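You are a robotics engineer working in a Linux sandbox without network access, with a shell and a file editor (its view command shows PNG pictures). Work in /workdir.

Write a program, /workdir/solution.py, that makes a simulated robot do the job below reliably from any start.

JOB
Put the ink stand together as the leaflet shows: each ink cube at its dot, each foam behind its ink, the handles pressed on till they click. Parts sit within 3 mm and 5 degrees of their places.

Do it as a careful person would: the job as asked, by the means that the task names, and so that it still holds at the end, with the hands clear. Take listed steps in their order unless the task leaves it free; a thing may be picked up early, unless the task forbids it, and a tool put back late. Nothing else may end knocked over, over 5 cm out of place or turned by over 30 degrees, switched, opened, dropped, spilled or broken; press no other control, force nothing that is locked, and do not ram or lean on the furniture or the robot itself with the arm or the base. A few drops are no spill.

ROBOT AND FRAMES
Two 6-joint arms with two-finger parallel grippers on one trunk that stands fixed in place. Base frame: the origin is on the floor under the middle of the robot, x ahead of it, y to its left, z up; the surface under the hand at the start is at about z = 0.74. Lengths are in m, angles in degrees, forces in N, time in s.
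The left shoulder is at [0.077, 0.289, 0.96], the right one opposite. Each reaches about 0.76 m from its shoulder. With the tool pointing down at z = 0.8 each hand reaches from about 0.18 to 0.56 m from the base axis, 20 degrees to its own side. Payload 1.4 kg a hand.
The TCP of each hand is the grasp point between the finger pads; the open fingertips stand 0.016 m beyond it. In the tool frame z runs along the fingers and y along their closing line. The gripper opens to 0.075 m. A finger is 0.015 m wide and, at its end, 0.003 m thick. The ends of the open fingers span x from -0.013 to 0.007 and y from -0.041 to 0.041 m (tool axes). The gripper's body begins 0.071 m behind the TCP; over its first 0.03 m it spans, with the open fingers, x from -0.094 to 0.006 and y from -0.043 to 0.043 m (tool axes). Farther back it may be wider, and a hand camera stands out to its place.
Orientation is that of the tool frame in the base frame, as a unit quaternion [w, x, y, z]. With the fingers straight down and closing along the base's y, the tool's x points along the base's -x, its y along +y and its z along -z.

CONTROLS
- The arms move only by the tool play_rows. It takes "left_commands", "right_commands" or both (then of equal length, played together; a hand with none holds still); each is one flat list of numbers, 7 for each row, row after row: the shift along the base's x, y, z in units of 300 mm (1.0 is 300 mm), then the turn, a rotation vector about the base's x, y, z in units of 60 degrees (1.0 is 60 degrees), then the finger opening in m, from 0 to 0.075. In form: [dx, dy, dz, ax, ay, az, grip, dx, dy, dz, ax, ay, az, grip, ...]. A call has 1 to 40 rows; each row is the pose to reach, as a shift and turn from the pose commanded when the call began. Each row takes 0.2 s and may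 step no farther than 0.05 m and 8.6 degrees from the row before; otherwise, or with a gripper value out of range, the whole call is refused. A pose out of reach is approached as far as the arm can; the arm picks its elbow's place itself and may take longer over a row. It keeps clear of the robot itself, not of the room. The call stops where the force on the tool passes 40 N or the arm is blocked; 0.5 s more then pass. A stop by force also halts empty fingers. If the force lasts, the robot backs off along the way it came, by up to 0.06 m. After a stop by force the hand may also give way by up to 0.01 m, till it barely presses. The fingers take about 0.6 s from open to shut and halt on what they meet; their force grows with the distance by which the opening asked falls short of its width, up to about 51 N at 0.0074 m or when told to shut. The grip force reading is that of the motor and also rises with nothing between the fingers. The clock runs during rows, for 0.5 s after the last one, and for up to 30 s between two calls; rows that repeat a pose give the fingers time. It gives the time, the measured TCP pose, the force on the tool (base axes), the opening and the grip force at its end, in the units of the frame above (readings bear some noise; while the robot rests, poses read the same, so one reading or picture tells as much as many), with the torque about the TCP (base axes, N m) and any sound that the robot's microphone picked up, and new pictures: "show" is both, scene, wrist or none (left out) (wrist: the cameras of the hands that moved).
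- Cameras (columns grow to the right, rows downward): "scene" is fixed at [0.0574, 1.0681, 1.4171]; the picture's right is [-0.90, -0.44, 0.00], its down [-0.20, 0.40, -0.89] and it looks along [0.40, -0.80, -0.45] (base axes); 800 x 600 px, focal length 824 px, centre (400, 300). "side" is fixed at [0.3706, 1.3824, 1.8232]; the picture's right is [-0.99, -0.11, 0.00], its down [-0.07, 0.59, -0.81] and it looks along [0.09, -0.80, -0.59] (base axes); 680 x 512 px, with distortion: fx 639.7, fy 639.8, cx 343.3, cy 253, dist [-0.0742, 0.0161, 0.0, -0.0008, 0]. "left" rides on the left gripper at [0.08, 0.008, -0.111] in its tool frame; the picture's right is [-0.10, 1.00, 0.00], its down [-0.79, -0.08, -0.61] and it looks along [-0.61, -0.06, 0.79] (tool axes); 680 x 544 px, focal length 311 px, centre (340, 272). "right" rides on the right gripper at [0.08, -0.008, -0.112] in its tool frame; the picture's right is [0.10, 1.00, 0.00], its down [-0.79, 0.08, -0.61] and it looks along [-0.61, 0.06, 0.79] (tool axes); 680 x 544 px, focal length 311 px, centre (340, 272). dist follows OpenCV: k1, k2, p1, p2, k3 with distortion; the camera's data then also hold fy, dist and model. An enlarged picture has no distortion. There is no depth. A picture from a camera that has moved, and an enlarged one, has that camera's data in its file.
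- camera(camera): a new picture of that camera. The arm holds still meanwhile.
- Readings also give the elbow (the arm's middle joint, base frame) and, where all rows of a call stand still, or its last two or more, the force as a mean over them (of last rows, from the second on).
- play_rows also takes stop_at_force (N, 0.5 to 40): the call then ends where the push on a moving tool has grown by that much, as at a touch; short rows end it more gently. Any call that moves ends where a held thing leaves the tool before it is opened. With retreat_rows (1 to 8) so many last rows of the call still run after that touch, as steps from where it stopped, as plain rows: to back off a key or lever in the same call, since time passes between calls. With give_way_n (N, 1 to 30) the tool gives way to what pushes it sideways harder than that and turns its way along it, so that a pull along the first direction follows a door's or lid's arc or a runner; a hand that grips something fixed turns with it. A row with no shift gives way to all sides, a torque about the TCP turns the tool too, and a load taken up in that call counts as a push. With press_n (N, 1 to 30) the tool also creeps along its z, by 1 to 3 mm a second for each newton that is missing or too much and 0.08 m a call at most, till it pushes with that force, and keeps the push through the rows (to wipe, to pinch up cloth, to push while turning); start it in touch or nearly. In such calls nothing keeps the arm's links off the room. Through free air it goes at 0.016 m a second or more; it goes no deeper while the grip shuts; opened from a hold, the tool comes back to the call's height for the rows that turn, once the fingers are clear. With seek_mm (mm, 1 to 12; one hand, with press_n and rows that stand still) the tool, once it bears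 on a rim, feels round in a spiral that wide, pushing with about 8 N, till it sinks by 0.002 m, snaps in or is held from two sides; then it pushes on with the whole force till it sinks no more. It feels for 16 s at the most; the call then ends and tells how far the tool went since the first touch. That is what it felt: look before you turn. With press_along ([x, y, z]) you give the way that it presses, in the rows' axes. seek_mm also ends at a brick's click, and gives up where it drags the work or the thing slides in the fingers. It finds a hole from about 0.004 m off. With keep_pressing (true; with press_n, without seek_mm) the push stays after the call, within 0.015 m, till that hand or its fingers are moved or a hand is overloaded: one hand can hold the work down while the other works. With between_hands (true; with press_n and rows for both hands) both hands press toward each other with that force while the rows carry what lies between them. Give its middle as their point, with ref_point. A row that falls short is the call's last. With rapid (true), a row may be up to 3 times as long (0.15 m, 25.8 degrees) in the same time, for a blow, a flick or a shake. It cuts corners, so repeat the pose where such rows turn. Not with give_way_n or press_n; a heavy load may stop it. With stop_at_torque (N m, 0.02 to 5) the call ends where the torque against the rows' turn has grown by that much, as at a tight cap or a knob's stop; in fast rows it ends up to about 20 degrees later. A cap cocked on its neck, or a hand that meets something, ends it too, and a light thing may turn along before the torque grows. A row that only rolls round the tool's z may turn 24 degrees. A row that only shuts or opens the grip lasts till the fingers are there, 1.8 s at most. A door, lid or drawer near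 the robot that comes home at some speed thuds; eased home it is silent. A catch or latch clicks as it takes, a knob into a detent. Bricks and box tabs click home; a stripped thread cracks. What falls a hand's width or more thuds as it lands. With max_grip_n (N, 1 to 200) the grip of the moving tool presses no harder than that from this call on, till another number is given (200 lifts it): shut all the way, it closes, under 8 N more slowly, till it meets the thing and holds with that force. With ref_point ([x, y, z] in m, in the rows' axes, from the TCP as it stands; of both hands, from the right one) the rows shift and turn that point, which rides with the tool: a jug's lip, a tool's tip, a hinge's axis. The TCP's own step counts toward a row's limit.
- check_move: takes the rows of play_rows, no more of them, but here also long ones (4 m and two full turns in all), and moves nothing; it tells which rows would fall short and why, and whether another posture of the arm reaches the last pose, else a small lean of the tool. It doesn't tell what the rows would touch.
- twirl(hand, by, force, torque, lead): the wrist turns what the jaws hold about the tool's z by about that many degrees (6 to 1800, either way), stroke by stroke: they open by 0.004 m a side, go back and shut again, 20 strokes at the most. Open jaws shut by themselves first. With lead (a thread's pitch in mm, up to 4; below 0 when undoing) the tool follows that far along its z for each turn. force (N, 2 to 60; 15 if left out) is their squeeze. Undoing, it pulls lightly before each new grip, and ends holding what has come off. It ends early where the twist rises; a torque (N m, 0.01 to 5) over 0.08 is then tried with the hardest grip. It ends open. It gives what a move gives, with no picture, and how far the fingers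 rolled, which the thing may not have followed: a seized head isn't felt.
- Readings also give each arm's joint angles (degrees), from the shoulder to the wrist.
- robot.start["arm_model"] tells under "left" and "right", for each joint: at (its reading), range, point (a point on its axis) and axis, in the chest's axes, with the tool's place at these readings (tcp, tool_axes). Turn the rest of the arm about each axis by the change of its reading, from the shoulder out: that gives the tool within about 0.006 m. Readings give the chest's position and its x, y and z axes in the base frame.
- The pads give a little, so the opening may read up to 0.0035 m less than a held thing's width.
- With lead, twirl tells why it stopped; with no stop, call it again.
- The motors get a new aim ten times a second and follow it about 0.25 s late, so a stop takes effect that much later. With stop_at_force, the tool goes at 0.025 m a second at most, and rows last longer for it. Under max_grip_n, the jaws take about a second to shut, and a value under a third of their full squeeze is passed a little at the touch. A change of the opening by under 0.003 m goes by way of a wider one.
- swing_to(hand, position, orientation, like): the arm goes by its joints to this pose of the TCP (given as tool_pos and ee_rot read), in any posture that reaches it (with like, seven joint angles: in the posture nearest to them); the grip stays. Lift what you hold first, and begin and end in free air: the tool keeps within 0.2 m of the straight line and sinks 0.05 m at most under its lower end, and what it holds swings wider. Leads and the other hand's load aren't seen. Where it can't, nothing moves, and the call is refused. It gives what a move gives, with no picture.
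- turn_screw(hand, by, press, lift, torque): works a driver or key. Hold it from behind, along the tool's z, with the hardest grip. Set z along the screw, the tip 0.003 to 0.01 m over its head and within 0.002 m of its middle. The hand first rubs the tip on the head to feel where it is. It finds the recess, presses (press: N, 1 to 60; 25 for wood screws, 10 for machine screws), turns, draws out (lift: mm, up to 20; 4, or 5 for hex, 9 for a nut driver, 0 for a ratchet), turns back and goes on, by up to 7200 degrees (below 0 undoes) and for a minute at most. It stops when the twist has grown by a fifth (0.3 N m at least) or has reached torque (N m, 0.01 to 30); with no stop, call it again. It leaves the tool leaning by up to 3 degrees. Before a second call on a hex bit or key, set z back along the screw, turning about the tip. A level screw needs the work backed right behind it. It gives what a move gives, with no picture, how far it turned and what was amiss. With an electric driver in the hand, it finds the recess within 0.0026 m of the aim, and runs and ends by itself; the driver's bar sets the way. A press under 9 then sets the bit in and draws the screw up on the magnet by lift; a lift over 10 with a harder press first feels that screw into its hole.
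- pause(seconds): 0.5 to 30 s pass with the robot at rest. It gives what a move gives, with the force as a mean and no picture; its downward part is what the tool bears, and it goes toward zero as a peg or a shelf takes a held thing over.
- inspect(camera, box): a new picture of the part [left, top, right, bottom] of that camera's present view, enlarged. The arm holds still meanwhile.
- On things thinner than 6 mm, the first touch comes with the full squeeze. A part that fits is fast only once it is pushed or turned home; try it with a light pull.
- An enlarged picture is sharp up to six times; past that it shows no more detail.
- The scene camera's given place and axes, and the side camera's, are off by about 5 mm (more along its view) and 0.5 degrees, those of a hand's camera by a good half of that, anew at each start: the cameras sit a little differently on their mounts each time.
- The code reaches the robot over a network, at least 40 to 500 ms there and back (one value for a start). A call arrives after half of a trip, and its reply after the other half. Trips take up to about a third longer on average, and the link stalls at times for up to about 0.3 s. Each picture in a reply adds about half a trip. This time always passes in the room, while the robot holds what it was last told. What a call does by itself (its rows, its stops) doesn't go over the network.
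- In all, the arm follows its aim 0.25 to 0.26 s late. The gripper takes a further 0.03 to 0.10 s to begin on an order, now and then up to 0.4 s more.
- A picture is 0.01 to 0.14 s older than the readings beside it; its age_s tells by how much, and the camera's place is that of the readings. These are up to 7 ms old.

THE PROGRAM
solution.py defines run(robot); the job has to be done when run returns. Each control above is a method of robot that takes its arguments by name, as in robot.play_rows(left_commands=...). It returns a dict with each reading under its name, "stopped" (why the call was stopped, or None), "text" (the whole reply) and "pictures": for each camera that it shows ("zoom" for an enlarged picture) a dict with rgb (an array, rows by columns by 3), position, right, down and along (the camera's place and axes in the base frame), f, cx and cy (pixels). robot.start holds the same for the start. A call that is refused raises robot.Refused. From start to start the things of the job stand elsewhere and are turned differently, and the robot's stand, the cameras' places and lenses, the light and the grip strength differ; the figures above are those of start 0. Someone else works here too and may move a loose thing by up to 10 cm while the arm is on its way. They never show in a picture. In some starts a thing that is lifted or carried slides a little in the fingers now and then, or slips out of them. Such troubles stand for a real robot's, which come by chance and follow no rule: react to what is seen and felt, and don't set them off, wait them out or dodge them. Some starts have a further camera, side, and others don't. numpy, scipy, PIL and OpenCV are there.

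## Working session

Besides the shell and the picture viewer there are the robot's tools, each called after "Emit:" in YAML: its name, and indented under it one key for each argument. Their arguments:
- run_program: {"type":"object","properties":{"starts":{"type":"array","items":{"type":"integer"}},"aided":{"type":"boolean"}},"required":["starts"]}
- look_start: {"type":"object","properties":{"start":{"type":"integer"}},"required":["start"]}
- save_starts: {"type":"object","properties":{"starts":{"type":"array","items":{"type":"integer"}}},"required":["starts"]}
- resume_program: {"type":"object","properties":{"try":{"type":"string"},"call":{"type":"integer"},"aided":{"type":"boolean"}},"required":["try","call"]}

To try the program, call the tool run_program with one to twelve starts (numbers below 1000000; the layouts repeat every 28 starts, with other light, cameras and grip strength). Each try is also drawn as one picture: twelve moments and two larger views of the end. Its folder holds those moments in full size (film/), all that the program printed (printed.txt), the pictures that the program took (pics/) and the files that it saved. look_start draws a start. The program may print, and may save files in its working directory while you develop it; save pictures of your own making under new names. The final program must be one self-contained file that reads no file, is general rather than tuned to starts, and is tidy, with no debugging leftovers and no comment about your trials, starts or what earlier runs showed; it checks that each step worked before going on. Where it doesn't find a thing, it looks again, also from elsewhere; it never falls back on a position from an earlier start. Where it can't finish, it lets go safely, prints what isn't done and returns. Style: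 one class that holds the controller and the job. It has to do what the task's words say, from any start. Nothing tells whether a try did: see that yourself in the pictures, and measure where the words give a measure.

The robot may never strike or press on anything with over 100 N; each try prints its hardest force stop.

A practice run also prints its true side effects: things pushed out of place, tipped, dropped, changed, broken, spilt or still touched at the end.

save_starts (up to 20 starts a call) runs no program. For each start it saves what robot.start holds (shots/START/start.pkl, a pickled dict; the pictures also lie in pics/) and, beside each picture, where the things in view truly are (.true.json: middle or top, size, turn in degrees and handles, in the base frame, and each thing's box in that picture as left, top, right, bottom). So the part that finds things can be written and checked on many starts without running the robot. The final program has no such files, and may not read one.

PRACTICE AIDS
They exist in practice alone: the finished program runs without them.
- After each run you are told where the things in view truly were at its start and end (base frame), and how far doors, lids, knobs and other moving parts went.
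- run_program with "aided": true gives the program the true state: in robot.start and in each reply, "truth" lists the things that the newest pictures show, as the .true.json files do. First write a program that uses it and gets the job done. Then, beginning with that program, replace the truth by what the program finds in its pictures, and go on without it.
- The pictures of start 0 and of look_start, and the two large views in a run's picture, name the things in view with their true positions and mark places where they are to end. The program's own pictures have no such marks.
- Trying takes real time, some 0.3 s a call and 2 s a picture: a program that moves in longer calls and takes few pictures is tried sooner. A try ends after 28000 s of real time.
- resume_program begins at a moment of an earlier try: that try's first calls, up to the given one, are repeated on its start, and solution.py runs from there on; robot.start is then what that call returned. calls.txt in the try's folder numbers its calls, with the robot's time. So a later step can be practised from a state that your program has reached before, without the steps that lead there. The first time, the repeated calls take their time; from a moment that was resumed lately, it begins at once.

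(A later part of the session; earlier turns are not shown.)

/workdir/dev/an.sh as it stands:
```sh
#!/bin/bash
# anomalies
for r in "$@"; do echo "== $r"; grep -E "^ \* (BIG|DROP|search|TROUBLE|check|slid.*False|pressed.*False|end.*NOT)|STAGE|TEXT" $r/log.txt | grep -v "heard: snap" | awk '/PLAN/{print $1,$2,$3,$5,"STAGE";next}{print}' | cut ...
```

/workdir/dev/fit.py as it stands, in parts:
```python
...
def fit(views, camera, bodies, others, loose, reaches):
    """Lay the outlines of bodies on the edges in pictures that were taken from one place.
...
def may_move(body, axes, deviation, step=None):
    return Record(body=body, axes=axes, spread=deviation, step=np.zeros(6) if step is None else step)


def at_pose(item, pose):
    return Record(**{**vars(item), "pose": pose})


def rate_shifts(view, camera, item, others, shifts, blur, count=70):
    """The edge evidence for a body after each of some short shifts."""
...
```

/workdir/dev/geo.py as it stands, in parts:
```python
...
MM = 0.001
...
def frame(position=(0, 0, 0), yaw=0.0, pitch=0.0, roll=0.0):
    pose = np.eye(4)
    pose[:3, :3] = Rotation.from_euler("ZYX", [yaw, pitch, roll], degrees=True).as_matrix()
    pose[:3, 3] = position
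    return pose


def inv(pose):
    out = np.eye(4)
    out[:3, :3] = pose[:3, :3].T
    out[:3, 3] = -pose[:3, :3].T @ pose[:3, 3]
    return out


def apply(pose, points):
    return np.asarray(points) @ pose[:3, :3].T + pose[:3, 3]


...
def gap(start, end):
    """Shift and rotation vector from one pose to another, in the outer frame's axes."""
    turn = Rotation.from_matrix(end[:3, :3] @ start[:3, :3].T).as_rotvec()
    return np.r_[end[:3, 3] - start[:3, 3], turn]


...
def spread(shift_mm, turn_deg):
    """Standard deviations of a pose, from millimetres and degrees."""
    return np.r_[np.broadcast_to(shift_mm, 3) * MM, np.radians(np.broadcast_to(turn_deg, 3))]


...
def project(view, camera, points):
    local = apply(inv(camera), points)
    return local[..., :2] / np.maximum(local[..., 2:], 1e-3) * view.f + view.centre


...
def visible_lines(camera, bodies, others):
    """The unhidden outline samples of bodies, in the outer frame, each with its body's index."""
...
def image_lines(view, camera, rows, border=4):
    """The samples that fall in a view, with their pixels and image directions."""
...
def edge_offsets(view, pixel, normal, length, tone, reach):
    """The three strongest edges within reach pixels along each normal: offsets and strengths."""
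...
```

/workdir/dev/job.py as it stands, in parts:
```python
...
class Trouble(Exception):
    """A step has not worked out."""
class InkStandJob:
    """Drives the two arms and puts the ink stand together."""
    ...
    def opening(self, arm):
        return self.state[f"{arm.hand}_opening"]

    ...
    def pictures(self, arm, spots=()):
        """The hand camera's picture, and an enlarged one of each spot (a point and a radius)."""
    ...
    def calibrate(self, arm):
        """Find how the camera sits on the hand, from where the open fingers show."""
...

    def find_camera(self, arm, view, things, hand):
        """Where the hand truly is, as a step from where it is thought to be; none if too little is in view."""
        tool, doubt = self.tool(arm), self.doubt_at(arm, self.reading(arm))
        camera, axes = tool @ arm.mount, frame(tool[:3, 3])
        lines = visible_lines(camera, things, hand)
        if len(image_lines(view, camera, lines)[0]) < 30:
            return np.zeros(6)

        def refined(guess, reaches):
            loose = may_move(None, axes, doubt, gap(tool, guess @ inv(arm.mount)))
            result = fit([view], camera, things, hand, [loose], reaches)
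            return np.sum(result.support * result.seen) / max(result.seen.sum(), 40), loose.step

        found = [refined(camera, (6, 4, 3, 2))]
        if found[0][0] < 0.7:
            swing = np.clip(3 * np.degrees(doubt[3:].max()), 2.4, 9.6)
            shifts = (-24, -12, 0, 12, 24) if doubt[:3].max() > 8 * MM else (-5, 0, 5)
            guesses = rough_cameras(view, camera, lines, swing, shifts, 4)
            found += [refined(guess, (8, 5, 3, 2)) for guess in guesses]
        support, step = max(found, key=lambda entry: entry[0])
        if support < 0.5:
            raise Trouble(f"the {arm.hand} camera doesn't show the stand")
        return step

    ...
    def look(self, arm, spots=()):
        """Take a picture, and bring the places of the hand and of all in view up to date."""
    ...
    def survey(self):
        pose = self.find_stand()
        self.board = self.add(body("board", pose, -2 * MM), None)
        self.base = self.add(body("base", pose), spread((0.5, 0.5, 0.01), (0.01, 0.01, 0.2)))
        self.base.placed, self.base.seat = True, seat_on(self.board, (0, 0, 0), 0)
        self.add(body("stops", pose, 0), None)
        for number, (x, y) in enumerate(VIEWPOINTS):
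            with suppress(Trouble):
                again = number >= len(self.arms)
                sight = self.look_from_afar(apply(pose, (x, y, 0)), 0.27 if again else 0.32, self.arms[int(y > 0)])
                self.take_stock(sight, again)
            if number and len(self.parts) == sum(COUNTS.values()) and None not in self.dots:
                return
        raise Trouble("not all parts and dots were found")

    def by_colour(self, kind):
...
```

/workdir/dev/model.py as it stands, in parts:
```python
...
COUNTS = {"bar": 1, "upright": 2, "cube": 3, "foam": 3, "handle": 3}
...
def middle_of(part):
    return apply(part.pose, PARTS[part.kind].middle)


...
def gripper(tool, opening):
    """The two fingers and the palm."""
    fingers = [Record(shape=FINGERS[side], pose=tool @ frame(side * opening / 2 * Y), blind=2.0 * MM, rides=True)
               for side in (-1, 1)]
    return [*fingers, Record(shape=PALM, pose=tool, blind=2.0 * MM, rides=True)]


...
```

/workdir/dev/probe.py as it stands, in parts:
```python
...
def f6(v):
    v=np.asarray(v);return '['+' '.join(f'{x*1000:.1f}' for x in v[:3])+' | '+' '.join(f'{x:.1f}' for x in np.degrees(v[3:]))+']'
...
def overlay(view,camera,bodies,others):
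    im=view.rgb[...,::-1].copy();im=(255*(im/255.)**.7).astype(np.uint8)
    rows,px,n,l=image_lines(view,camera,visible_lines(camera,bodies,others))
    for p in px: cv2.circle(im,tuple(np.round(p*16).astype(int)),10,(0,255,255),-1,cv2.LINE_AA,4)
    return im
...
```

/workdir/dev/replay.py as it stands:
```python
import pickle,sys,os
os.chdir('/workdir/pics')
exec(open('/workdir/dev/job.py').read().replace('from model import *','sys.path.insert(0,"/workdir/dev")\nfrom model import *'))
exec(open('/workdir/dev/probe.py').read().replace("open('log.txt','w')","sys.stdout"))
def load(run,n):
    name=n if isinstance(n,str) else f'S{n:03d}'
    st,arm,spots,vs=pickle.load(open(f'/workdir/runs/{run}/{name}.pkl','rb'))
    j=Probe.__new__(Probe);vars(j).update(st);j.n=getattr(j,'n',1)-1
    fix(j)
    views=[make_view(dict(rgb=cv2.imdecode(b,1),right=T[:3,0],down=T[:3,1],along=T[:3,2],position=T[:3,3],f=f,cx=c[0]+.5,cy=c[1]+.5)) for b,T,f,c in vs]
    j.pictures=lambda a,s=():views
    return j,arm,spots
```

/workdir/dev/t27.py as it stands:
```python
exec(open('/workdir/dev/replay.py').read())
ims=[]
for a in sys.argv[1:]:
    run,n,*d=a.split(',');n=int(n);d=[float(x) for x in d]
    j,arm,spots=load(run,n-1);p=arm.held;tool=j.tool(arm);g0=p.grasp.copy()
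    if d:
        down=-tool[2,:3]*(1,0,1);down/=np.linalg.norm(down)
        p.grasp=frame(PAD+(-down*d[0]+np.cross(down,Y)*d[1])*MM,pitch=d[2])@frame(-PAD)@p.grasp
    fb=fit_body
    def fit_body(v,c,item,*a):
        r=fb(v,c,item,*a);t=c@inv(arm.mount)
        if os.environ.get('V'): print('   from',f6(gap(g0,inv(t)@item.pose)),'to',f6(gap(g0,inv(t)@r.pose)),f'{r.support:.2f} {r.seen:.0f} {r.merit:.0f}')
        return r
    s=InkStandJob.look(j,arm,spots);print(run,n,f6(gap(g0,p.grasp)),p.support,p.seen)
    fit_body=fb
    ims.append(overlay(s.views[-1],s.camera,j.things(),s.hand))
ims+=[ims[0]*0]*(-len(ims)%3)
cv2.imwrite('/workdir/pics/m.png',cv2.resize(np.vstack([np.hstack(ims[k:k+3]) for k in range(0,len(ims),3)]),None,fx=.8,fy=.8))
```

```bash
cd /workdir/dev; ls ../runs/024_start27/pics | head -n 14; ls ../runs/024_start27/S00*; cat > t33.py <<'EOF'
exec(open('/workdir/dev/replay.py').read())
import glob,json
ims=[]
def calib_views(run):
    out=[]
    fs=sorted(glob.glob(f'/workdir/runs/{run}/S00[0-3].pkl'))
    for f in fs:
        j,arm,spots=load(run,f[-8:-4])
        if spots and abs(spots[0][1]-.042)<1e-6: out.append((j,arm,j.pictures(arm)))
    return out
if __name__=='__main__':
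  for run in sys.argv[1:]:
    for j,arm,views in calib_views(run):
        fingers = [Record(**{**vars(finger), "rides": False}) for finger in gripper(np.eye(4), j.opening(arm))[:2]]
        starts = [np.r_[shift, 0, 0, 0] * MM for shift in [(0, 0, 0), *(3 * np.eye(3)), *(-3 * np.eye(3))]]
        fits = [fit(views, arm.mount, fingers, [], [may_move(None, arm.mount, spread(5, 0.1), start)], (8, 5, 3, 2)) for start in starts]
        print(run,arm.hand,j.opening(arm))
        for r in fits: print('    ',f6(gap(arm.mount,r.camera)),r.support.round(2),r.seen.round())
        best=max(fits,key=lambda r:r.support.min())
        ims.append(overlay(views[1],best.camera,fingers,[]))
  ims+=[ims[0]*0]*(-len(ims)%2)
  cv2.imwrite('/workdir/pics/m.png',np.vstack([np.hstack(ims[k:k+2]) for k in range(0,len(ims),2)]))
EOF
python3 t33.py 024_start27 024_start38
```

```text
000_left.json
000_left.png
000_right.json
000_right.png
000_scene.json
000_scene.png
000_side.json
000_side.png
001_scene.json
001_scene.png
005_right.json
005_right.png
006_zoom.json
006_zoom.png
../runs/024_start27/S000.pkl
../runs/024_start27/S001.pkl
../runs/024_start27/S002.pkl
../runs/024_start27/S003.pkl
../runs/024_start27/S004.pkl
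../runs/024_start27/S005.pkl
../runs/024_start27/S006.pkl
../runs/024_start27/S007.pkl
../runs/024_start27/S008.pkl
../runs/024_start27/S009.pkl
024_start27 right 0.075
     [2.6 1.5 -3.2 | 0.0 -0.1 -0.0] [0.99 0.9 ] [64. 66.]
     [2.6 1.5 -3.2 | 0.0 -0.1 -0.0] [0.99 0.92] [64. 66.]
     [-0.8 0.2 2.6 | 0.0 0.0 -0.0] [0.98 0.11] [64. 64.]
     [2.6 1.5 -3.2 | 0.0 -0.1 -0.0] [0.99 0.92] [64. 66.]
     [-1.8 -0.2 4.5 | 0.1 0.0 -0.0] [0.98 0.11] [65. 63.]
     [2.6 1.5 -3.2 | 0.0 -0.1 -0.0] [0.99 0.92] [64. 66.]
     [2.6 1.5 -3.2 | 0.0 -0.1 -0.0] [0.99 0.92] [64. 66.]
024_start27 left 0.075
     [1.6 1.4 -0.6 | 0.0 -0.0 -0.0] [0.13 0.29] [63. 65.]
     [0.8 4.0 -5.1 | 0.0 -0.0 -0.0] [0.55 0.99] [61. 66.]
     [-5.2 0.7 3.9 | 0.0 0.0 -0.0] [0.97 0.07] [64. 65.]
     [-3.4 1.8 0.6 | 0.0 0.0 -0.0] [0.97 0.04] [63. 65.]
     [-2.0 -2.6 5.1 | 0.0 0.0 0.0] [0.15 0.13] [64. 65.]
     [2.8 2.6 -6.5 | -0.0 0.0 0.0] [0.15 0.45] [63. 65.]
     [5.0 1.7 -10.2 | 0.0 -0.0 -0.0] [0.19 0.45] [63. 65.]
024_start38 right 0.075
     [-0.3 0.2 -1.7 | 0.0 -0.1 -0.0] [0.98 0.74] [64. 64.]
     [-0.3 0.2 -1.7 | 0.0 -0.1 -0.0] [0.98 0.74] [64. 64.]
     [-0.3 0.2 -1.7 | 0.0 -0.1 -0.0] [0.98 0.74] [64. 64.]
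     [-0.3 0.2 -1.7 | 0.0 -0.1 -0.0] [0.98 0.74] [64. 64.]
     [-0.3 0.2 -1.7 | 0.0 -0.1 -0.0] [0.98 0.74] [64. 64.]
     [-0.3 0.2 -1.7 | 0.0 -0.1 -0.0] [0.98 0.74] [64. 64.]
     [-0.3 0.2 -1.7 | 0.0 -0.1 -0.0] [0.98 0.74] [64. 64.]
024_start38 left 0.075
     [1.4 -1.2 3.4 | -0.1 0.1 0.1] [0.12 0.98] [64. 64.]
     [-1.4 0.7 5.7 | 0.0 -0.0 -0.0] [0.04 0.42] [63. 65.]
     [-3.6 -0.7 0.2 | 0.0 -0.0 -0.0] [0.06 0.59] [64. 64.]
     [1.0 -1.1 3.9 | -0.1 0.1 0.0] [0.12 0.98] [64. 65.]
     [4.5 -3.1 -7.4 | -0.0 -0.0 0.0] [0.55 0.54] [67. 62.]
     [1.6 -1.3 3.0 | -0.1 0.1 0.1] [0.11 0.98] [63. 64.]
     [1.7 -1.4 2.8 | -0.1 0.1 0.1] [0.13 0.98] [63. 64.]
```

View /workdir/pics/m.png

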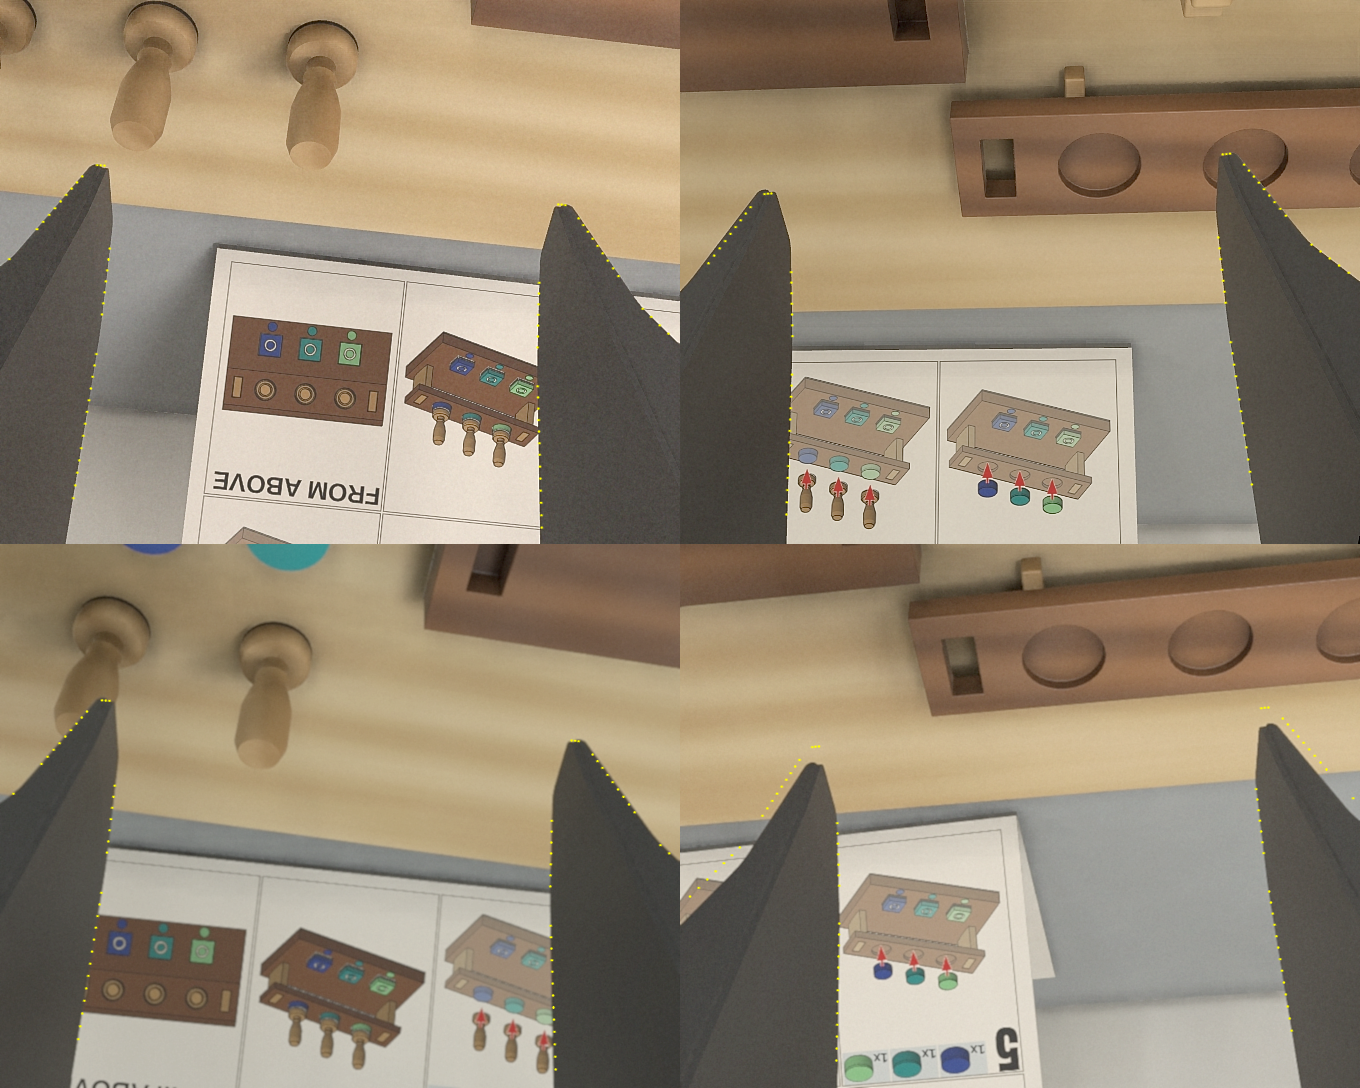

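```bash
cd /workdir/dev; python3 - <<'EOF'
s=open('job.py').read()
old=s[s.index("        starts = [np.r_[shift, 0, 0, 0] * MM for shift in"):s.index("    def find_camera")]
new='''        shifts = np.array(list(itertools.product(np.arange(-15, 15.1, 1.2), repeat=3))) * MM
        score = sum(rate_shifts(views[0], arm.mount, finger, [], shifts, 3) for finger in fingers)
        fits = []
        for _ in range(6):
            shift = shifts[score.argmax()]
            score[np.linalg.norm(shifts - shift, axis=1) < 3 * MM] = 0
            loose = may_move(None, frame(arm.mount[:3, 3]), spread(6, 0.1), np.r_[-shift, 0, 0, 0])
            fits.append(fit(views, arm.mount, fingers, [], [loose], (8, 5, 5, 3, 2)))
        best = max(fits, key=lambda result: result.support.min())
        if best.support.min() > 0.62:
            arm.mount, arm.calibrated, arm.sightings = best.camera, True, []

'''
s=s.replace(old,new)
s=s.replace("""            if number and len(self.parts) == sum(COUNTS.values()) and None not in self.dots:
                return
        raise Trouble("not all parts and dots were found")
""","""            complete = len(self.parts) == sum(COUNTS.values()) and None not in self.dots
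            if complete and all(arm.calibrated for arm in self.arms):
                return
        if not complete:
            raise Trouble("not all parts and dots were found")
""")
open('job.py','w').write(s)
EOF
cat > t34.py <<'EOF'
__name__='x'
exec(open('/workdir/dev/t33.py').read())
import time
for run in sys.argv[1:]:
    try: L=calib_views(run)
    except Exception as e: print(run,'skip',type(e));continue
    for j,arm,views in L:
        m=arm.mount.copy();F=[];f0=fit
        def fit(*a):
            r=f0(*a);F.append(r);return r
        t=time.process_time();InkStandJob.calibrate(j,arm);fit=f0
        b=max(F,key=lambda r:r.support.min());same=[np.linalg.norm(gap(b.camera,r.camera)[:3])<.7e-3 for r in F]
        print(run,arm.hand[0],arm.calibrated,f6(gap(m,arm.mount)),b.support.round(2),''.join('x' if s else '.' for s in same),'other',round(max([r.support.min() for r,s in zip(F,same) if not s]+[0]),2),f'{time.process_time()-t:.1f}')
EOF
cd /workdir/runs; python3 ../dev/t34.py 019* 020* 021* 023* 024* 2>&1 | cut -c1-130
```

```text
019_start3 r True [1.1 -0.5 -1.6 | -0.0 0.0 0.0] [0.75 0.91] xxxxxx other 0 0.2
019_start3 l True [4.7 -4.2 -3.6 | 0.1 0.0 -0.0] [0.99 0.99] xxxxxx other 0 0.2
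019_start4 r True [-2.4 0.1 -0.3 | 0.1 -0.0 -0.1] [0.99 0.84] xxxxxx other 0 0.2
019_start4 l True [-3.3 -2.4 -0.6 | -0.0 -0.1 0.0] [0.91 0.99] xxxxxx other 0 0.2
020_start12 r True [1.5 -1.7 -3.9 | -0.0 -0.0 -0.0] [1.   0.85] xxxxxx other 0 0.2
020_start12 l True [4.4 0.9 -1.2 | 0.0 -0.0 -0.0] [0.89 0.98] xxxxxx other 0 0.2
020_start16 r True [1.0 -1.8 0.4 | -0.0 -0.0 0.0] [0.99 0.84] xxxxxx other 0 0.2
020_start16 l True [0.5 -1.7 -1.4 | 0.1 -0.0 -0.0] [0.97 0.76] xxxxxx other 0 0.2
020_start17 r True [1.1 1.9 -0.2 | 0.1 -0.0 -0.0] [0.99 0.84] xxxxxx other 0 0.2
020_start17 l True [0.2 -0.9 -2.5 | 0.0 -0.0 0.0] [0.88 0.99] xxxxxx other 0 0.2
020_start18 r True [3.3 -2.6 -2.1 | -0.0 -0.0 0.0] [0.96 0.77] xxxxx. other 0.25 0.2
020_start18 l True [2.7 -1.5 -7.4 | 0.1 -0.0 -0.0] [0.94 0.99] xxxxxx other 0 0.2
020_start19 r True [-2.3 1.0 4.7 | 0.0 -0.1 -0.0] [0.92 0.85] xxxxxx other 0 0.2
020_start19 l True [4.3 0.3 -1.8 | 0.0 -0.0 -0.0] [0.91 0.98] xxxxxx other 0 0.2
020_start20 r True [4.1 2.1 -8.2 | 0.0 -0.1 -0.0] [0.93 0.89] xxxxxx other 0 0.2
020_start20 l True [-3.8 -2.5 -1.5 | 0.0 -0.0 0.0] [0.88 0.83] xxxxxx other 0 0.2
020_start4 r True [-2.4 0.1 -0.3 | 0.1 -0.0 -0.1] [0.99 0.84] xxxxxx other 0 0.2
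020_start4 l True [-3.3 -2.4 -0.5 | -0.0 -0.1 0.0] [0.91 0.99] xxxxxx other 0 0.2
020_start6 r True [3.9 0.6 -3.8 | -0.1 0.0 0.0] [0.86 0.93] xxxxxx other 0 0.2
020_start6 l True [2.5 0.6 -6.5 | 0.0 -0.0 0.0] [0.7 0.9] xxxxxx other 0 0.2
021_start21 r True [2.8 -0.6 -6.8 | 0.0 -0.1 -0.0] [0.99 0.82] xxxxxx other 0 0.2
021_start21 l True [4.3 -1.6 -5.4 | 0.1 0.0 -0.0] [0.97 0.76] xxxxxx other 0 0.2
021_start22 r True [-4.0 0.8 1.0 | -0.0 -0.0 0.0] [0.84 0.82] xxxxxx other 0 0.2
021_start22 l True [5.2 -0.0 -4.7 | 0.1 0.0 -0.0] [0.98 0.97] xxxxxx other 0 0.2
021_start5 r True [2.0 0.5 -1.9 | -0.1 0.0 0.0] [0.99 0.85] xxxxxx other 0 0.2
021_start5 l True [0.0 -3.5 -2.8 | -0.0 -0.1 0.0] [0.8  0.99] xxxxxx other 0 0.2
023_start23 r True [-2.1 1.4 0.7 | 0.0 -0.1 -0.0] [0.98 0.71] xxxxxx other 0 0.2
023_start23 l True [-1.1 0.2 2.0 | 0.0 -0.0 0.0] [0.87 0.98] xxxxx. other 0.19 0.2
023_start24 r True [1.0 0.0 -3.1 | -0.1 -0.0 0.0] [0.99 0.86] xxxxxx other 0 0.2
023_start24 l True [-3.8 -0.8 -0.2 | -0.1 -0.0 0.1] [0.84 0.99] xxxxxx other 0 0.2
023_start25 r True [2.6 -0.6 0.5 | -0.1 -0.0 0.0] [0.9  0.83] xxxxxx other 0 0.2
023_start25 l True [3.5 2.6 -0.9 | 0.1 -0.0 -0.0] [0.77 0.99] xxxxxx other 0 0.2
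024_start27 r True [2.6 1.5 -3.2 | 0.0 -0.1 -0.0] [0.99 0.92] xxxxxx other 0 0.2
024_start27 l False [0.0 0.0 0.0 | 0.0 0.0 0.0] [0.55 0.99] xxxxxx other 0 0.2
024_start28 r True [3.2 0.2 -2.9 | -0.1 -0.0 0.0] [0.99 0.87] xxxxxx other 0 0.2
024_start28 l True [-3.0 1.1 1.4 | 0.1 0.0 -0.0] [0.83 0.82] xxxxxx other 0 0.2
024_start29 r True [1.0 0.4 0.8 | 0.1 -0.0 -0.1] [0.98 0.78] xxxxxx other 0 0.2
024_start29 l True [0.8 -1.5 -0.4 | 0.0 0.0 -0.0] [0.88 0.88] xxxxxx other 0 0.2
024_start30 r True [0.4 0.9 -0.7 | -0.0 0.0 0.0] [0.78 0.87] xxxxxx other 0 0.2
024_start30 l True [3.8 -0.8 -0.4 | 0.0 -0.0 -0.0] [0.87 0.99] xxxxx. other 0.07 0.2
024_start31 r True [-1.0 1.1 2.4 | 0.1 -0.0 -0.0] [0.98 0.79] xxxxxx other 0 0.2
024_start31 l True [4.6 1.4 0.2 | 0.0 0.0 -0.0] [0.86 0.93] xxxxxx other 0 0.2
024_start32 r True [0.1 -1.9 5.2 | 0.0 -0.0 -0.0] [0.97 0.8 ] xxxxxx other 0 0.2
024_start32 l True [-2.1 -1.3 1.8 | -0.0 -0.0 0.0] [0.86 0.99] xxxxxx other 0 0.2
024_start33 r True [1.8 3.7 -1.1 | 0.0 -0.1 -0.0] [0.99 0.91] xxxxxx other 0 0.2
024_start33 l True [6.3 -1.2 -5.2 | 0.0 -0.0 -0.0] [0.98 0.77] xxxxxx other 0 0.2
024_start34 r True [4.8 -2.6 -6.0 | 0.0 -0.0 -0.0] [0.9  0.79] xxxxxx other 0 0.2
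024_start34 l True [3.0 1.0 -2.6 | -0.1 -0.0 0.1] [0.75 0.98] xxxxxx other 0 0.2
024_start35 r True [0.4 -0.6 -3.1 | -0.0 -0.0 0.0] [0.99 0.89] xxxxxx other 0 0.2
024_start35 l True [-1.2 -0.2 -2.4 | 0.0 -0.0 0.0] [0.76 0.99] xxxxxx other 0 0.2
024_start36 r True [3.0 1.0 1.9 | 0.0 -0.1 -0.0] [0.79 0.83] xxxxxx other 0 0.2
024_start36 l True [5.9 2.4 -5.0 | 0.0 -0.0 0.0] [0.72 0.98] xxxxxx other 0 0.2
024_start37 r True [-2.3 0.8 -0.2 | 0.1 -0.1 -0.1] [0.98 0.87] xxxxxx other 0 0.2
024_start37 l True [-0.3 -0.2 -3.2 | -0.0 -0.0 0.0] [0.78 0.82] xxxxxx other 0 0.2
024_start38 r True [-0.3 0.2 -1.7 | 0.0 -0.1 -0.0] [0.98 0.74] xxxxxx other 0 0.2
024_start38 l True [6.2 -3.0 -4.8 | 0.0 -0.0 0.0] [0.96 0.99] xxxxxx other 0 0.2
```

```bash
cd /workdir/dev; cat > t35.py <<'EOF'
__name__='x'
exec(open('/workdir/dev/t33.py').read())
import collections
D=collections.defaultdict(list)
for run in sys.argv[1:]:
    for j,arm,views in calib_views(run):
        F=[];f0=fit
        def fit(*a):
            r=f0(*a);F.append(r);return r
        InkStandJob.calibrate(j,arm);fit=f0
        b=max(F,key=lambda r:r.support.min());v=views[1]
        fingers=gripper(np.eye(4),j.opening(arm))[:2]
        rows,px,n,l=image_lines(v,b.camera,visible_lines(b.camera,fingers,[]))
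        off,st=edge_offsets(v,px,n,l,rows[:,10],8)
        mm=off[:,0]*apply(inv(b.camera),rows[:,:3])[:,2]/v.f*1e3
        for r,o in zip(rows,mm):
            far=(r[11]==1)==(arm.hand=='right')
            g='tip' if r[2]>.0155 else ('outer' if r[0]>.006 else 'inner')+str(int(np.floor(r[2]*1e3/8)*8))
            D[g,'far' if far else 'near'].append(o)
for k,v in sorted(D.items()): print(k,len(v),np.percentile(v,[5,25,50,75,95]).round(2))
EOF
cd /workdir/runs; python3 ../dev/t35.py 020* 021* 023* 024*
```

```text
('inner-16', 'far') 208 [0.07 0.16 0.21 0.27 0.36]
('inner-16', 'near') 208 [-0.12 -0.05 -0.02 -0.    0.02]
('inner-24', 'far') 244 [0.14 0.26 0.32 0.39 0.51]
('inner-24', 'near') 260 [-0.2  -0.13 -0.09 -0.03  0.01]
('inner-8', 'far') 208 [0.01 0.04 0.1  0.14 0.2 ]
('inner-8', 'near') 208 [-0.04 -0.01  0.01  0.02  0.05]
('inner0', 'far') 208 [-0.04 -0.01  0.01  0.02  0.04]
('inner0', 'near') 208 [-0.    0.03  0.05  0.08  0.15]
('inner8', 'far') 156 [-0.07 -0.02  0.    0.02  0.05]
('inner8', 'near') 156 [-0.03  0.02  0.04  0.08  0.16]
('outer-16', 'far') 119 [0.01 0.06 0.09 0.13 0.18]
('outer-16', 'near') 72 [-0.18 -0.1  -0.04 -0.01  0.03]
('outer-24', 'far') 26 [0.   0.02 0.05 0.08 0.15]
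('outer-24', 'near') 7 [-0.04 -0.03 -0.02 -0.02 -0.01]
('outer-8', 'far') 104 [0.12 0.14 0.16 0.18 0.23]
('outer-8', 'near') 104 [-0.08 -0.01  0.01  0.03  0.09]
('outer0', 'far') 208 [0.12 0.15 0.17 0.2  0.26]
('outer0', 'near') 208 [-0.05 -0.01  0.01  0.03  0.08]
('outer8', 'far') 156 [0.1  0.14 0.18 0.23 0.31]
('outer8', 'near') 156 [-0.05 -0.02  0.    0.04  0.09]
('tip', 'far') 156 [-0.5  -0.36 -0.16  0.02  0.23]
('tip', 'near') 156 [-0.5  -0.28 -0.03  0.08  0.3 ]
```

```bash
cd /workdir/dev; python3 - <<'EOF'
s=open('job.py').read()
s=s.replace("""        best = max(fits, key=lambda result: result.support.min())
        if best.support.min() > 0.62:
""","""        best = max(fits, key=lambda result: result.support.mean())
        if best.support.mean() > 0.66:
""")
s=s.replace("        for _ in range(6):\n            shift = shifts","        for _ in range(4):\n            shift = shifts")
open('job.py','w').write(s)
EOF
cd /workdir/runs; python3 ../dev/t34.py 024_start27 024_start38; ../dev/an.sh 024_start{28,29,30,31,32,33,34,35,36,37} | grep -v "check" | cut -c1-125
```

```text
024_start27 r True [2.6 1.5 -3.2 | 0.0 -0.1 -0.0] [0.99 0.92] xxxx other 0 0.2
024_start27 l True [0.8 4.0 -5.1 | 0.0 -0.0 -0.0] [0.55 0.99] xxxx other 0 0.2
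024_start38 r True [-0.3 0.2 -1.7 | 0.0 -0.1 -0.0] [0.98 0.74] xxxx other 0 0.2
024_start38 l True [6.2 -3.0 -4.8 | 0.0 -0.0 0.0] [0.96 0.99] xxxx other 0 0.2
== 024_start28
 * BIG held foam [2.6 -0.1 -4.9 | -0.4 0.5 0.3] (532.5 -272.0 751.1 | -45.5 0.7 0.0) look48
 * BIG held foam [-3.1 0.3 4.5 | 0.0 -0.8 -0.0] (540.2 -271.5 769.6 | -45.5 0.5 0.0) look49
 * BIG held foam [2.2 -0.2 -4.4 | -0.0 0.7 0.0] (536.2 -140.5 751.1 | 29.3 0.7 -0.1) look56
 * BIG held foam [-3.4 0.3 4.8 | 0.1 -1.0 -0.1] (539.8 -133.7 767.4 | 29.4 0.5 0.3) look57
PLAN handle right 1.44 STAGE
 * end handle NOT PLACED [-182.9 -101.9 -98.0 | 0.0 -0.0 -0.4] 0.91 cpu=5
== 024_start29
 * slid [1.0 -0.7 10.6 | -0.1 -0.2 0.0] False 
 * BIG held foam [2.2 -0.0 -4.3 | -0.2 0.2 0.1] (534.4 -283.2 750.9 | -45.6 0.3 -0.1) look49
 * BIG held foam [-3.3 0.3 4.7 | 0.1 -0.9 -0.1] (540.7 -282.5 769.0 | -45.6 -0.0 -0.0) look50
== 024_start30
 * BIG moved cube [-20.3 22.6 -0.0 | -0.0 0.0 -8.8] (460.2 -179.3 749.0 | 80.9 0.0 0.0) look3
 * BIG held foam [1.9 -0.1 -4.1 | -0.2 0.1 0.1] (541.4 -269.8 750.5 | -29.8 0.3 0.1) look48
 * pressed handle [1.9 1.7 0.2 | 0.9 -0.9 0.0] False
== 024_start31
 * BIG held upright [4.5 0.3 -0.0 | -0.5 6.0 0.5] (541.4 -76.9 756.5 | 0.1 5.8 0.7) look32
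 * BIG held upright [0.6 0.6 -7.1 | 0.3 -2.5 -0.0] (503.2 305.2 778.0 | -0.2 -1.9 -0.6) look36
 * BIG held upright [2.3 -0.1 5.5 | -0.7 5.7 0.4] (545.6 126.4 772.0 | -0.6 4.7 0.6) look39
 * slid [-0.4 -1.4 13.0 | 0.6 4.7 -0.4] False 
 * BIG held foam [2.1 -0.1 -4.3 | -0.1 0.1 0.1] (549.4 -285.1 750.8 | -30.0 0.2 0.1) look52
 * BIG held foam [-3.0 0.2 4.4 | 0.1 -0.7 -0.1] (555.0 -285.0 768.7 | -30.0 0.1 -0.1) look53
== 024_start32
 * slid [-0.3 2.3 11.1 | -0.2 -0.0 -0.2] False 
== 024_start33
PLAN cube right 0.03 STAGE
 * end cube NOT PLACED [-106.9 -149.8 -21.0 | 0.0 0.0 -0.3] 0.92 cpu=3
 * BIG held upright [5.1 0.1 -1.5 | -0.1 4.6 1.0] (520.5 192.1 780.0 | -1.3 4.6 0.1) look40
 * slid [1.3 -0.5 11.8 | -0.1 -0.8 0.0] False 
 * slid [-0.3 -0.6 11.6 | 0.0 -0.5 0.0] False 
 * slid [1.1 0.2 11.0 | 0.1 0.7 -0.1] False 
PLAN foam right 0.14 STAGE
 * end foam NOT PLACED [-174.9 -148.4 -83.0 | 0.0 0.0 0.1] 0.88 cpu=7
PLAN handle right 1.44 STAGE
 * end handle NOT PLACED [-176.4 -150.2 -98.0 | 0.0 0.0 0.8] 0.89 cpu=5
== 024_start34
 * slid [0.5 -0.8 10.5 | -0.1 -0.2 -0.3] False 
 * TROUBLE the foam isn't where it was
 * end foam NOT PLACED [19.2 -379.4 -74.0 | 0.0 -0.0 -30.0] 0.00 cpu=2
== 024_start35
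 * slid [1.6 -0.5 11.2 | 0.1 -0.9 -0.2] False 
 * BIG held upright [6.3 0.5 -0.7 | -0.4 7.0 0.8] (525.4 -56.3 773.2 | -0.4 7.3 1.0) look30
 * BIG moved upright [3.2 0.2 8.5 | 0.4 -16.2 -0.1] (534.5 -56.9 767.5 | 0.2 -16.2 0.3) look33
 * end upright NOT PLACED [3.1 0.1 8.5 | 0.4 -16.2 -0.1] 0.82 cpu=5
PLAN upright right 0.64 STAGE
 * end upright NOT PLACED [-178.0 56.9 -19.0 | -0.0 0.0 -0.7] 0.83 cpu=3
 * slid [1.8 -0.3 9.1 | 1.9 -2.4 0.1] False 
PLAN foam right 0.26 STAGE
 * end foam NOT PLACED [-180.7 -104.2 -83.0 | 0.0 0.0 0.1] 0.87 cpu=7
PLAN handle right 1.44 STAGE
 * end handle NOT PLACED [-182.0 -107.9 -98.0 | -0.0 -0.0 -0.3] 0.89 cpu=5
 * pressed handle [2.4 1.0 0.1 | 0.7 -0.5 0.2] False
== 024_start36
PLAN upright left 0.00 STAGE
 * end upright NOT PLACED [-177.7 105.4 -19.0 | 0.0 -0.0 -0.1] 0.83 cpu=3
 * BIG held foam [2.9 -0.2 -4.5 | -0.1 0.5 0.1] (529.8 -313.2 751.2 | -45.2 0.5 -0.1) look55
 * BIG held foam [-3.4 0.2 4.6 | 0.2 -1.3 -0.1] (536.0 -312.4 768.2 | -45.3 -0.1 0.1) look56
== 024_start37
 * slid [1.1 1.6 10.7 | 0.3 -0.9 1.4] False 
 * slid [0.8 2.2 11.1 | 0.5 -0.7 0.1] False 
 * slid [2.8 0.3 10.9 | 0.2 -0.8 0.0] False 
```

```bash
cd /workdir/runs; f(){ grep -E "held|truth|slid|down x|moved upright" $1/log.txt | awk -v a="look$2\$" -v b="look$3\$" '$0~a{f=1} f{print} $0~b{getline;print;exit}' | cut -c1-130; }; echo 35; f 024_start35 28 33; echo 31; f 024_start31 29 32;echo; f 024_start31 36 41; echo 33; f 024_start33 38 43
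```

```text
35
     held upright [-0.7 0.2 0.1 | -0.4 -0.2 -0.5] (489.3 245.5 771.7 | 0.8 1.0 0.3) look28
     truth upright est-true [0.7 0.6 0.2] tilt 1 1.0
     held upright [-0.0 -0.1 -0.1 | 0.1 -0.0 -0.0] (532.0 -55.7 788.9 | 0.1 0.2 0.3) look29
     truth upright est-true [-0.   0.1  0.4] tilt 0 0.4
 * BIG held upright [6.3 0.5 -0.7 | -0.4 7.0 0.8] (525.4 -56.3 773.2 | -0.4 7.3 1.0) look30
     truth upright est-true [-1.6  0.  -2.6] tilt 0 7.3
   down x2 [-0.4 -0.2  0.7]
     held upright [0.0 0.0 -0.1 | 0.1 -0.0 0.1] (533.2 -57.1 766.4 | 0.2 -0.6 0.0) look31
     truth upright est-true [-0.4 -0.1 -3.1] tilt 8 0.6
     held upright [0.0 0.0 -0.0 | 0.0 -0.0 -0.0] (533.3 -57.2 766.4 | 0.3 -0.7 0.1) look32
     truth upright est-true [-0.4 -0.2 -3.1] tilt 8 0.7
 * slid [2.0 -0.1 7.4 | 0.1 -0.7 -0.0] True 
 * BIG moved upright [3.2 0.2 8.5 | 0.4 -16.2 -0.1] (534.5 -56.9 767.5 | 0.2 -16.2 0.3) look33
     truth upright est-true [-2.5 -0.1 -0.3] tilt 19 16.2
31
     held upright [0.5 0.6 -0.4 | -0.4 0.4 0.2] (505.2 226.2 772.3 | 0.2 1.5 0.6) look29
     truth upright est-true [ 0.1  0.  -0.2] tilt 1 1.6
     held upright [-0.1 -0.1 0.2 | 0.1 -0.0 -0.1] (547.5 -72.7 787.1 | -0.4 0.3 0.5) look30
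     truth upright est-true [ 0.6 -0.5  0.6] tilt 0 0.6
     held upright [0.1 -0.0 0.1 | -0.0 0.2 -0.1] (545.5 -75.2 778.7 | 0.1 0.2 -0.1) look31
     truth upright est-true [0.5 0.3 0.2] tilt 0 0.2
   down x2 [0.3 0.1 0.2]
 * BIG held upright [4.5 0.3 -0.0 | -0.5 6.0 0.5] (541.4 -76.9 756.5 | 0.1 5.8 0.7) look32
     truth upright est-true [ 0.6  0.2 -3.2] tilt 1 5.8

 * BIG held upright [0.6 0.6 -7.1 | 0.3 -2.5 -0.0] (503.2 305.2 778.0 | -0.2 -1.9 -0.6) look36
     truth upright est-true [-4.1  0.8  6.5] tilt 1 2.0
     held upright [0.2 -0.1 -0.2 | 0.1 -0.0 0.2] (545.6 130.5 788.3 | -0.2 -0.5 -0.2) look37
     truth upright est-true [-3.6  0.8  6.8] tilt 2 0.5
     held upright [0.0 0.1 0.1 | -0.1 0.1 -0.1] (546.2 128.8 779.7 | -0.0 -0.2 -0.0) look38
     truth upright est-true [-3.8  1.   6.3] tilt 2 0.2
   down x6 [-1.7  0.7 -4.2]
 * BIG held upright [2.3 -0.1 5.5 | -0.7 5.7 0.4] (545.6 126.4 772.0 | -0.6 4.7 0.6) look39
     truth upright est-true [-1.6  0.2  0.4] tilt 2 4.7
 * slid [-0.4 -1.4 13.0 | 0.6 4.7 -0.4] False 
     held upright [-2.0 -0.1 1.3 | -0.1 -1.0 -0.5] (547.8 126.8 770.1 | 0.2 -0.6 -0.3) look40
     truth upright est-true [-0.6  0.2 -0.4] tilt 3 0.7
   down x3 [ 0.6 -0.7  2.3]
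     held upright [-1.7 -0.0 1.0 | -0.1 -0.9 -0.7] (546.8 128.3 759.0 | 0.4 -0.8 -0.1) look41
     truth upright est-true [ 0.2 -0.3 -0.5] tilt 2 0.8
33
     held upright [-0.7 0.3 0.1 | 0.0 -0.6 -0.1] (486.4 369.3 771.1 | -0.4 0.1 -0.3) look38
     truth upright est-true [-0.1 -0.2 -0.4] tilt 1 0.3
     held upright [0.1 0.0 -0.2 | 0.0 0.0 -0.1] (525.9 192.0 789.9 | -0.5 -0.4 -0.2) look39
     truth upright est-true [ 0.5 -0.3  0.4] tilt 0 0.4
 * BIG held upright [5.1 0.1 -1.5 | -0.1 4.6 1.0] (520.5 192.1 780.0 | -1.3 4.6 0.1) look40
     truth upright est-true [-2.9  0.5  0.3] tilt 1 4.6
   down x3 [-0.1  0.   0.2]
     held upright [-0.2 -0.0 -0.4 | 0.1 -0.4 -0.0] (526.6 191.1 770.8 | -0.4 -0.8 -0.1) look41
     truth upright est-true [-2.2 -0.4  0.3] tilt 4 0.8
 * slid [1.3 -0.5 11.8 | -0.1 -0.8 0.0] False 
     held upright [-1.0 -0.0 0.3 | -0.0 -0.7 -0.1] (525.4 191.2 777.7 | -0.4 -0.7 0.1) look42
     truth upright est-true [-2.2 -0.5  0.2] tilt 4 0.7
   down x4 [ 0.2 -0.1  0. ]
     held upright [-0.2 -0.0 0.1 | 0.0 -0.1 -0.0] (525.0 191.1 770.6 | -0.5 -0.5 0.0) look43
     truth upright est-true [-1.6  0.4  0.1] tilt 3 0.5
```

```bash
cd /workdir/dev; cat > t36.py <<'EOF'
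exec(open('/workdir/dev/replay.py').read())
log=lambda *a:None
ims=[]
for a in sys.argv[1:]:
    run,n=a.split(',');n=int(n)
    j,arm,spots=load(run,n-1);p=arm.held;g0=p.grasp.copy();F=[]
    def refits(sight,part,*a):
        r=InkStandJob.refits(j,sight,part,*a)
        if part is arm.held: F.extend((sight.camera,f) for f in r)
        return r
    j.refits=refits
    s=InkStandJob.look(j,arm,spots);print(run,n,f6(gap(g0,p.grasp)),f'{p.support:.2f}')
    seen=[]
    for c,f in F:
        t=c@inv(arm.mount);txt=f6(gap(g0,inv(t)@f.pose))
        if txt not in seen and f.support>.7: print('     ',txt,f'{f.support:.2f} {f.seen:.0f}')
        seen.append(txt)
    v=s.views[-1];c=F[0][0]
    px=project(v,c,middle_of(p));x=int(np.clip(px[0]-130,0,420))
    raw=(255*(v.rgb[...,::-1]/255.)**.7).astype(np.uint8)
    ims.append(np.hstack([im[:,x:x+260] for im in (raw,overlay(v,c,[at_pose(p,F[0][1].pose)],s.hand),overlay(v,s.camera,[p],s.hand))]))
ims+=[ims[0]*0]*(-len(ims)%2)
cv2.imwrite('/workdir/pics/m.png',np.vstack([np.hstack(ims[k:k+2]) for k in range(0,len(ims),2)]))
EOF
python3 t36.py 024_start35,30 024_start31,32 024_start31,36 024_start33,40
```

```text
024_start35 30 [-0.0 -0.1 -0.1 | 0.1 -0.0 -0.0] 0.89
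      [-0.0 -0.1 -0.2 | 0.1 -0.1 -0.0] 0.89 125
      [1.8 -0.1 2.3 | 0.3 -0.7 -0.1] 0.71 127
      [2.4 -0.2 3.7 | 0.0 1.4 -0.1] 0.81 128
      [6.1 0.3 1.9 | -1.1 13.4 0.8] 0.71 122
024_start31 32 [0.1 -0.0 0.1 | -0.0 0.2 -0.1] 0.87
      [0.0 -0.0 0.2 | -0.0 0.3 -0.1] 0.89 127
      [-0.1 -0.1 0.8 | -0.1 0.4 -0.1] 0.88 128
      [10.9 0.4 -5.2 | 0.5 10.1 0.4] 0.75 124Traceback (most recent call last):
  File "/workdir/dev/t36.py", line 6, in <module>
    j,arm,spots=load(run,n-1);p=arm.held;g0=p.grasp.copy();F=[]
                                            ^^^^^^^
AttributeError: 'NoneType' object has no attribute 'grasp'
```

View /workdir/pics/m.png

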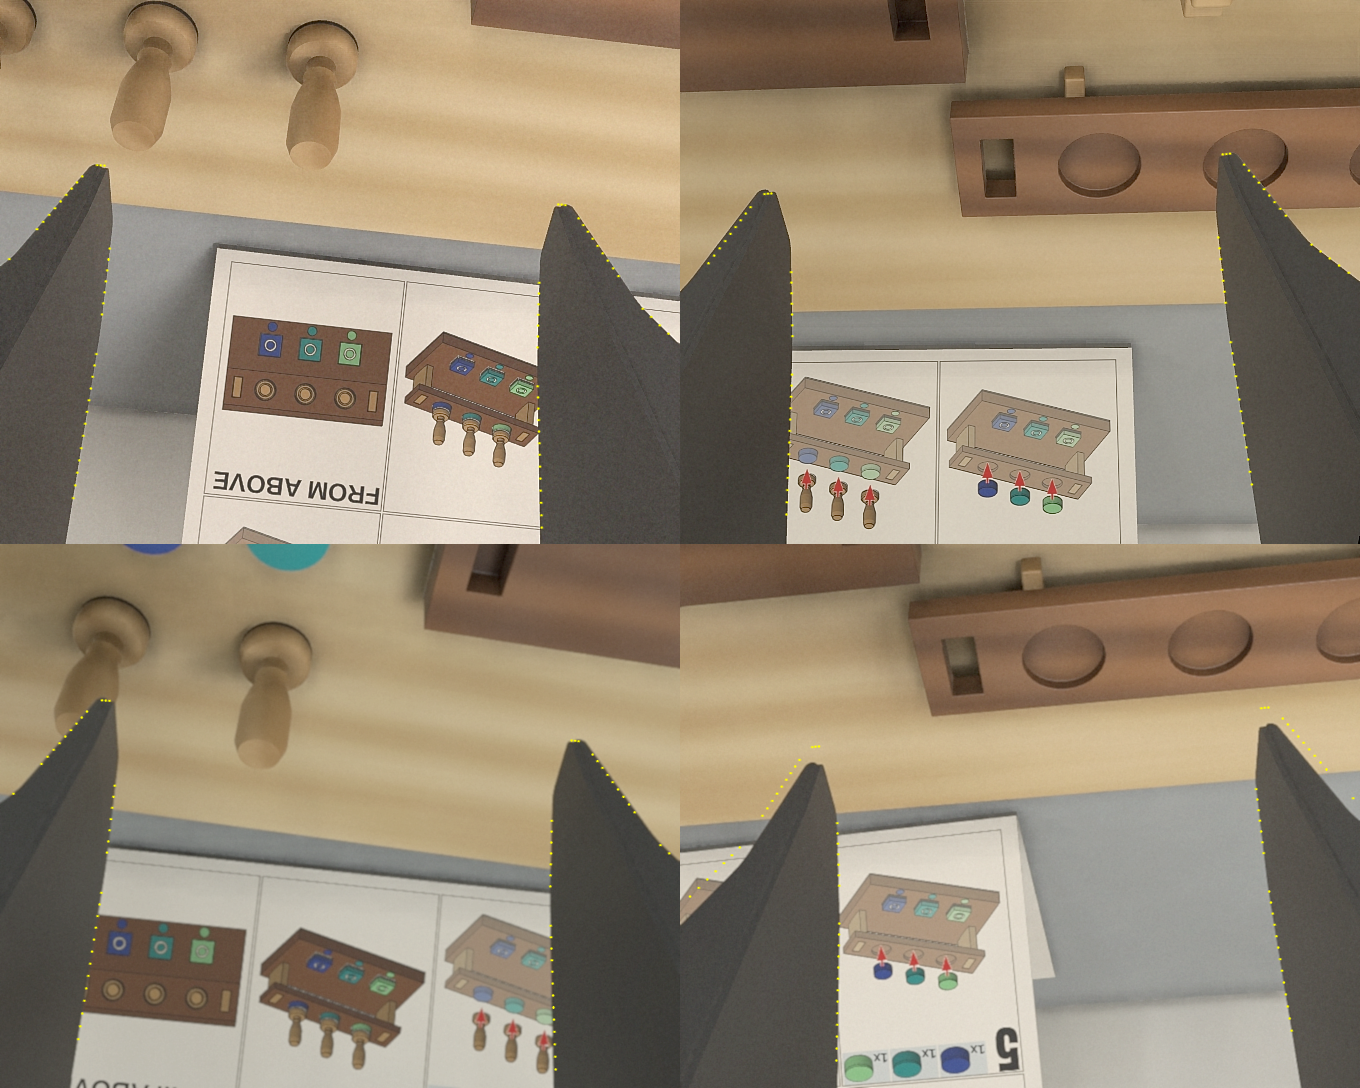

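```bash
cd /workdir/dev; sed -i 's/load(run,n-1)/load(run,n)/' t36.py t28.py t27.py t25.py; python3 t36.py 024_start35,30 024_start31,32 024_start31,36 024_start33,40
```

```text
024_start35 30 [6.3 0.5 -0.7 | -0.4 7.0 0.8] 0.87
      [0.1 -0.0 -0.2 | 0.0 0.1 -0.0] 0.82 138
      [-0.4 -0.0 1.1 | -0.1 -0.8 -0.0] 0.79 139
      [5.3 0.0 6.6 | 0.1 -0.3 0.1] 0.71 120
      [6.3 0.5 -0.5 | -0.4 7.1 0.8] 0.85 143
024_start31 32 [4.5 0.3 -0.0 | -0.5 6.0 0.5] 0.85
      [0.0 -0.0 -0.0 | -0.0 -0.0 0.0] 0.79 97
      [2.1 -0.0 2.1 | -0.4 3.2 0.0] 0.72 69
      [2.5 -0.1 3.0 | -0.2 2.1 -0.1] 0.77 70
      [-1.5 -0.0 -0.3 | 0.1 -3.3 -0.0] 0.77 88
      [4.6 0.3 -0.1 | -0.5 6.1 0.5] 0.95 64
024_start31 36 [0.6 0.6 -7.1 | 0.3 -2.5 -0.0] 0.84
      [-1.2 0.2 0.1 | -0.2 -0.4 -0.4] 0.75 122
      [-1.2 0.2 0.2 | -0.2 -0.4 -0.4] 0.75 121
      [0.6 0.5 -7.0 | 0.4 -2.5 0.2] 0.90 130
024_start33 40 [5.1 0.1 -1.5 | -0.1 4.6 1.0] 0.96
      [0.3 -0.0 -0.9 | 0.1 -0.2 0.2] 0.81 134
      [-0.0 0.0 0.2 | -0.0 0.1 -0.0] 0.85 135
      [0.5 -0.1 4.4 | 0.1 -1.3 0.4] 0.71 141
      [2.4 -0.1 8.9 | 0.1 -0.8 0.7] 0.74 140
      [2.5 -0.1 9.9 | 0.1 -0.2 0.6] 0.70 140
      [5.0 0.1 -1.1 | -0.1 4.7 0.9] 0.94 138
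      [8.7 0.0 -1.3 | 0.1 14.9 0.6] 0.75 129
      [-2.5 -0.0 -5.8 | 0.1 -11.8 0.9] 0.73 155
```

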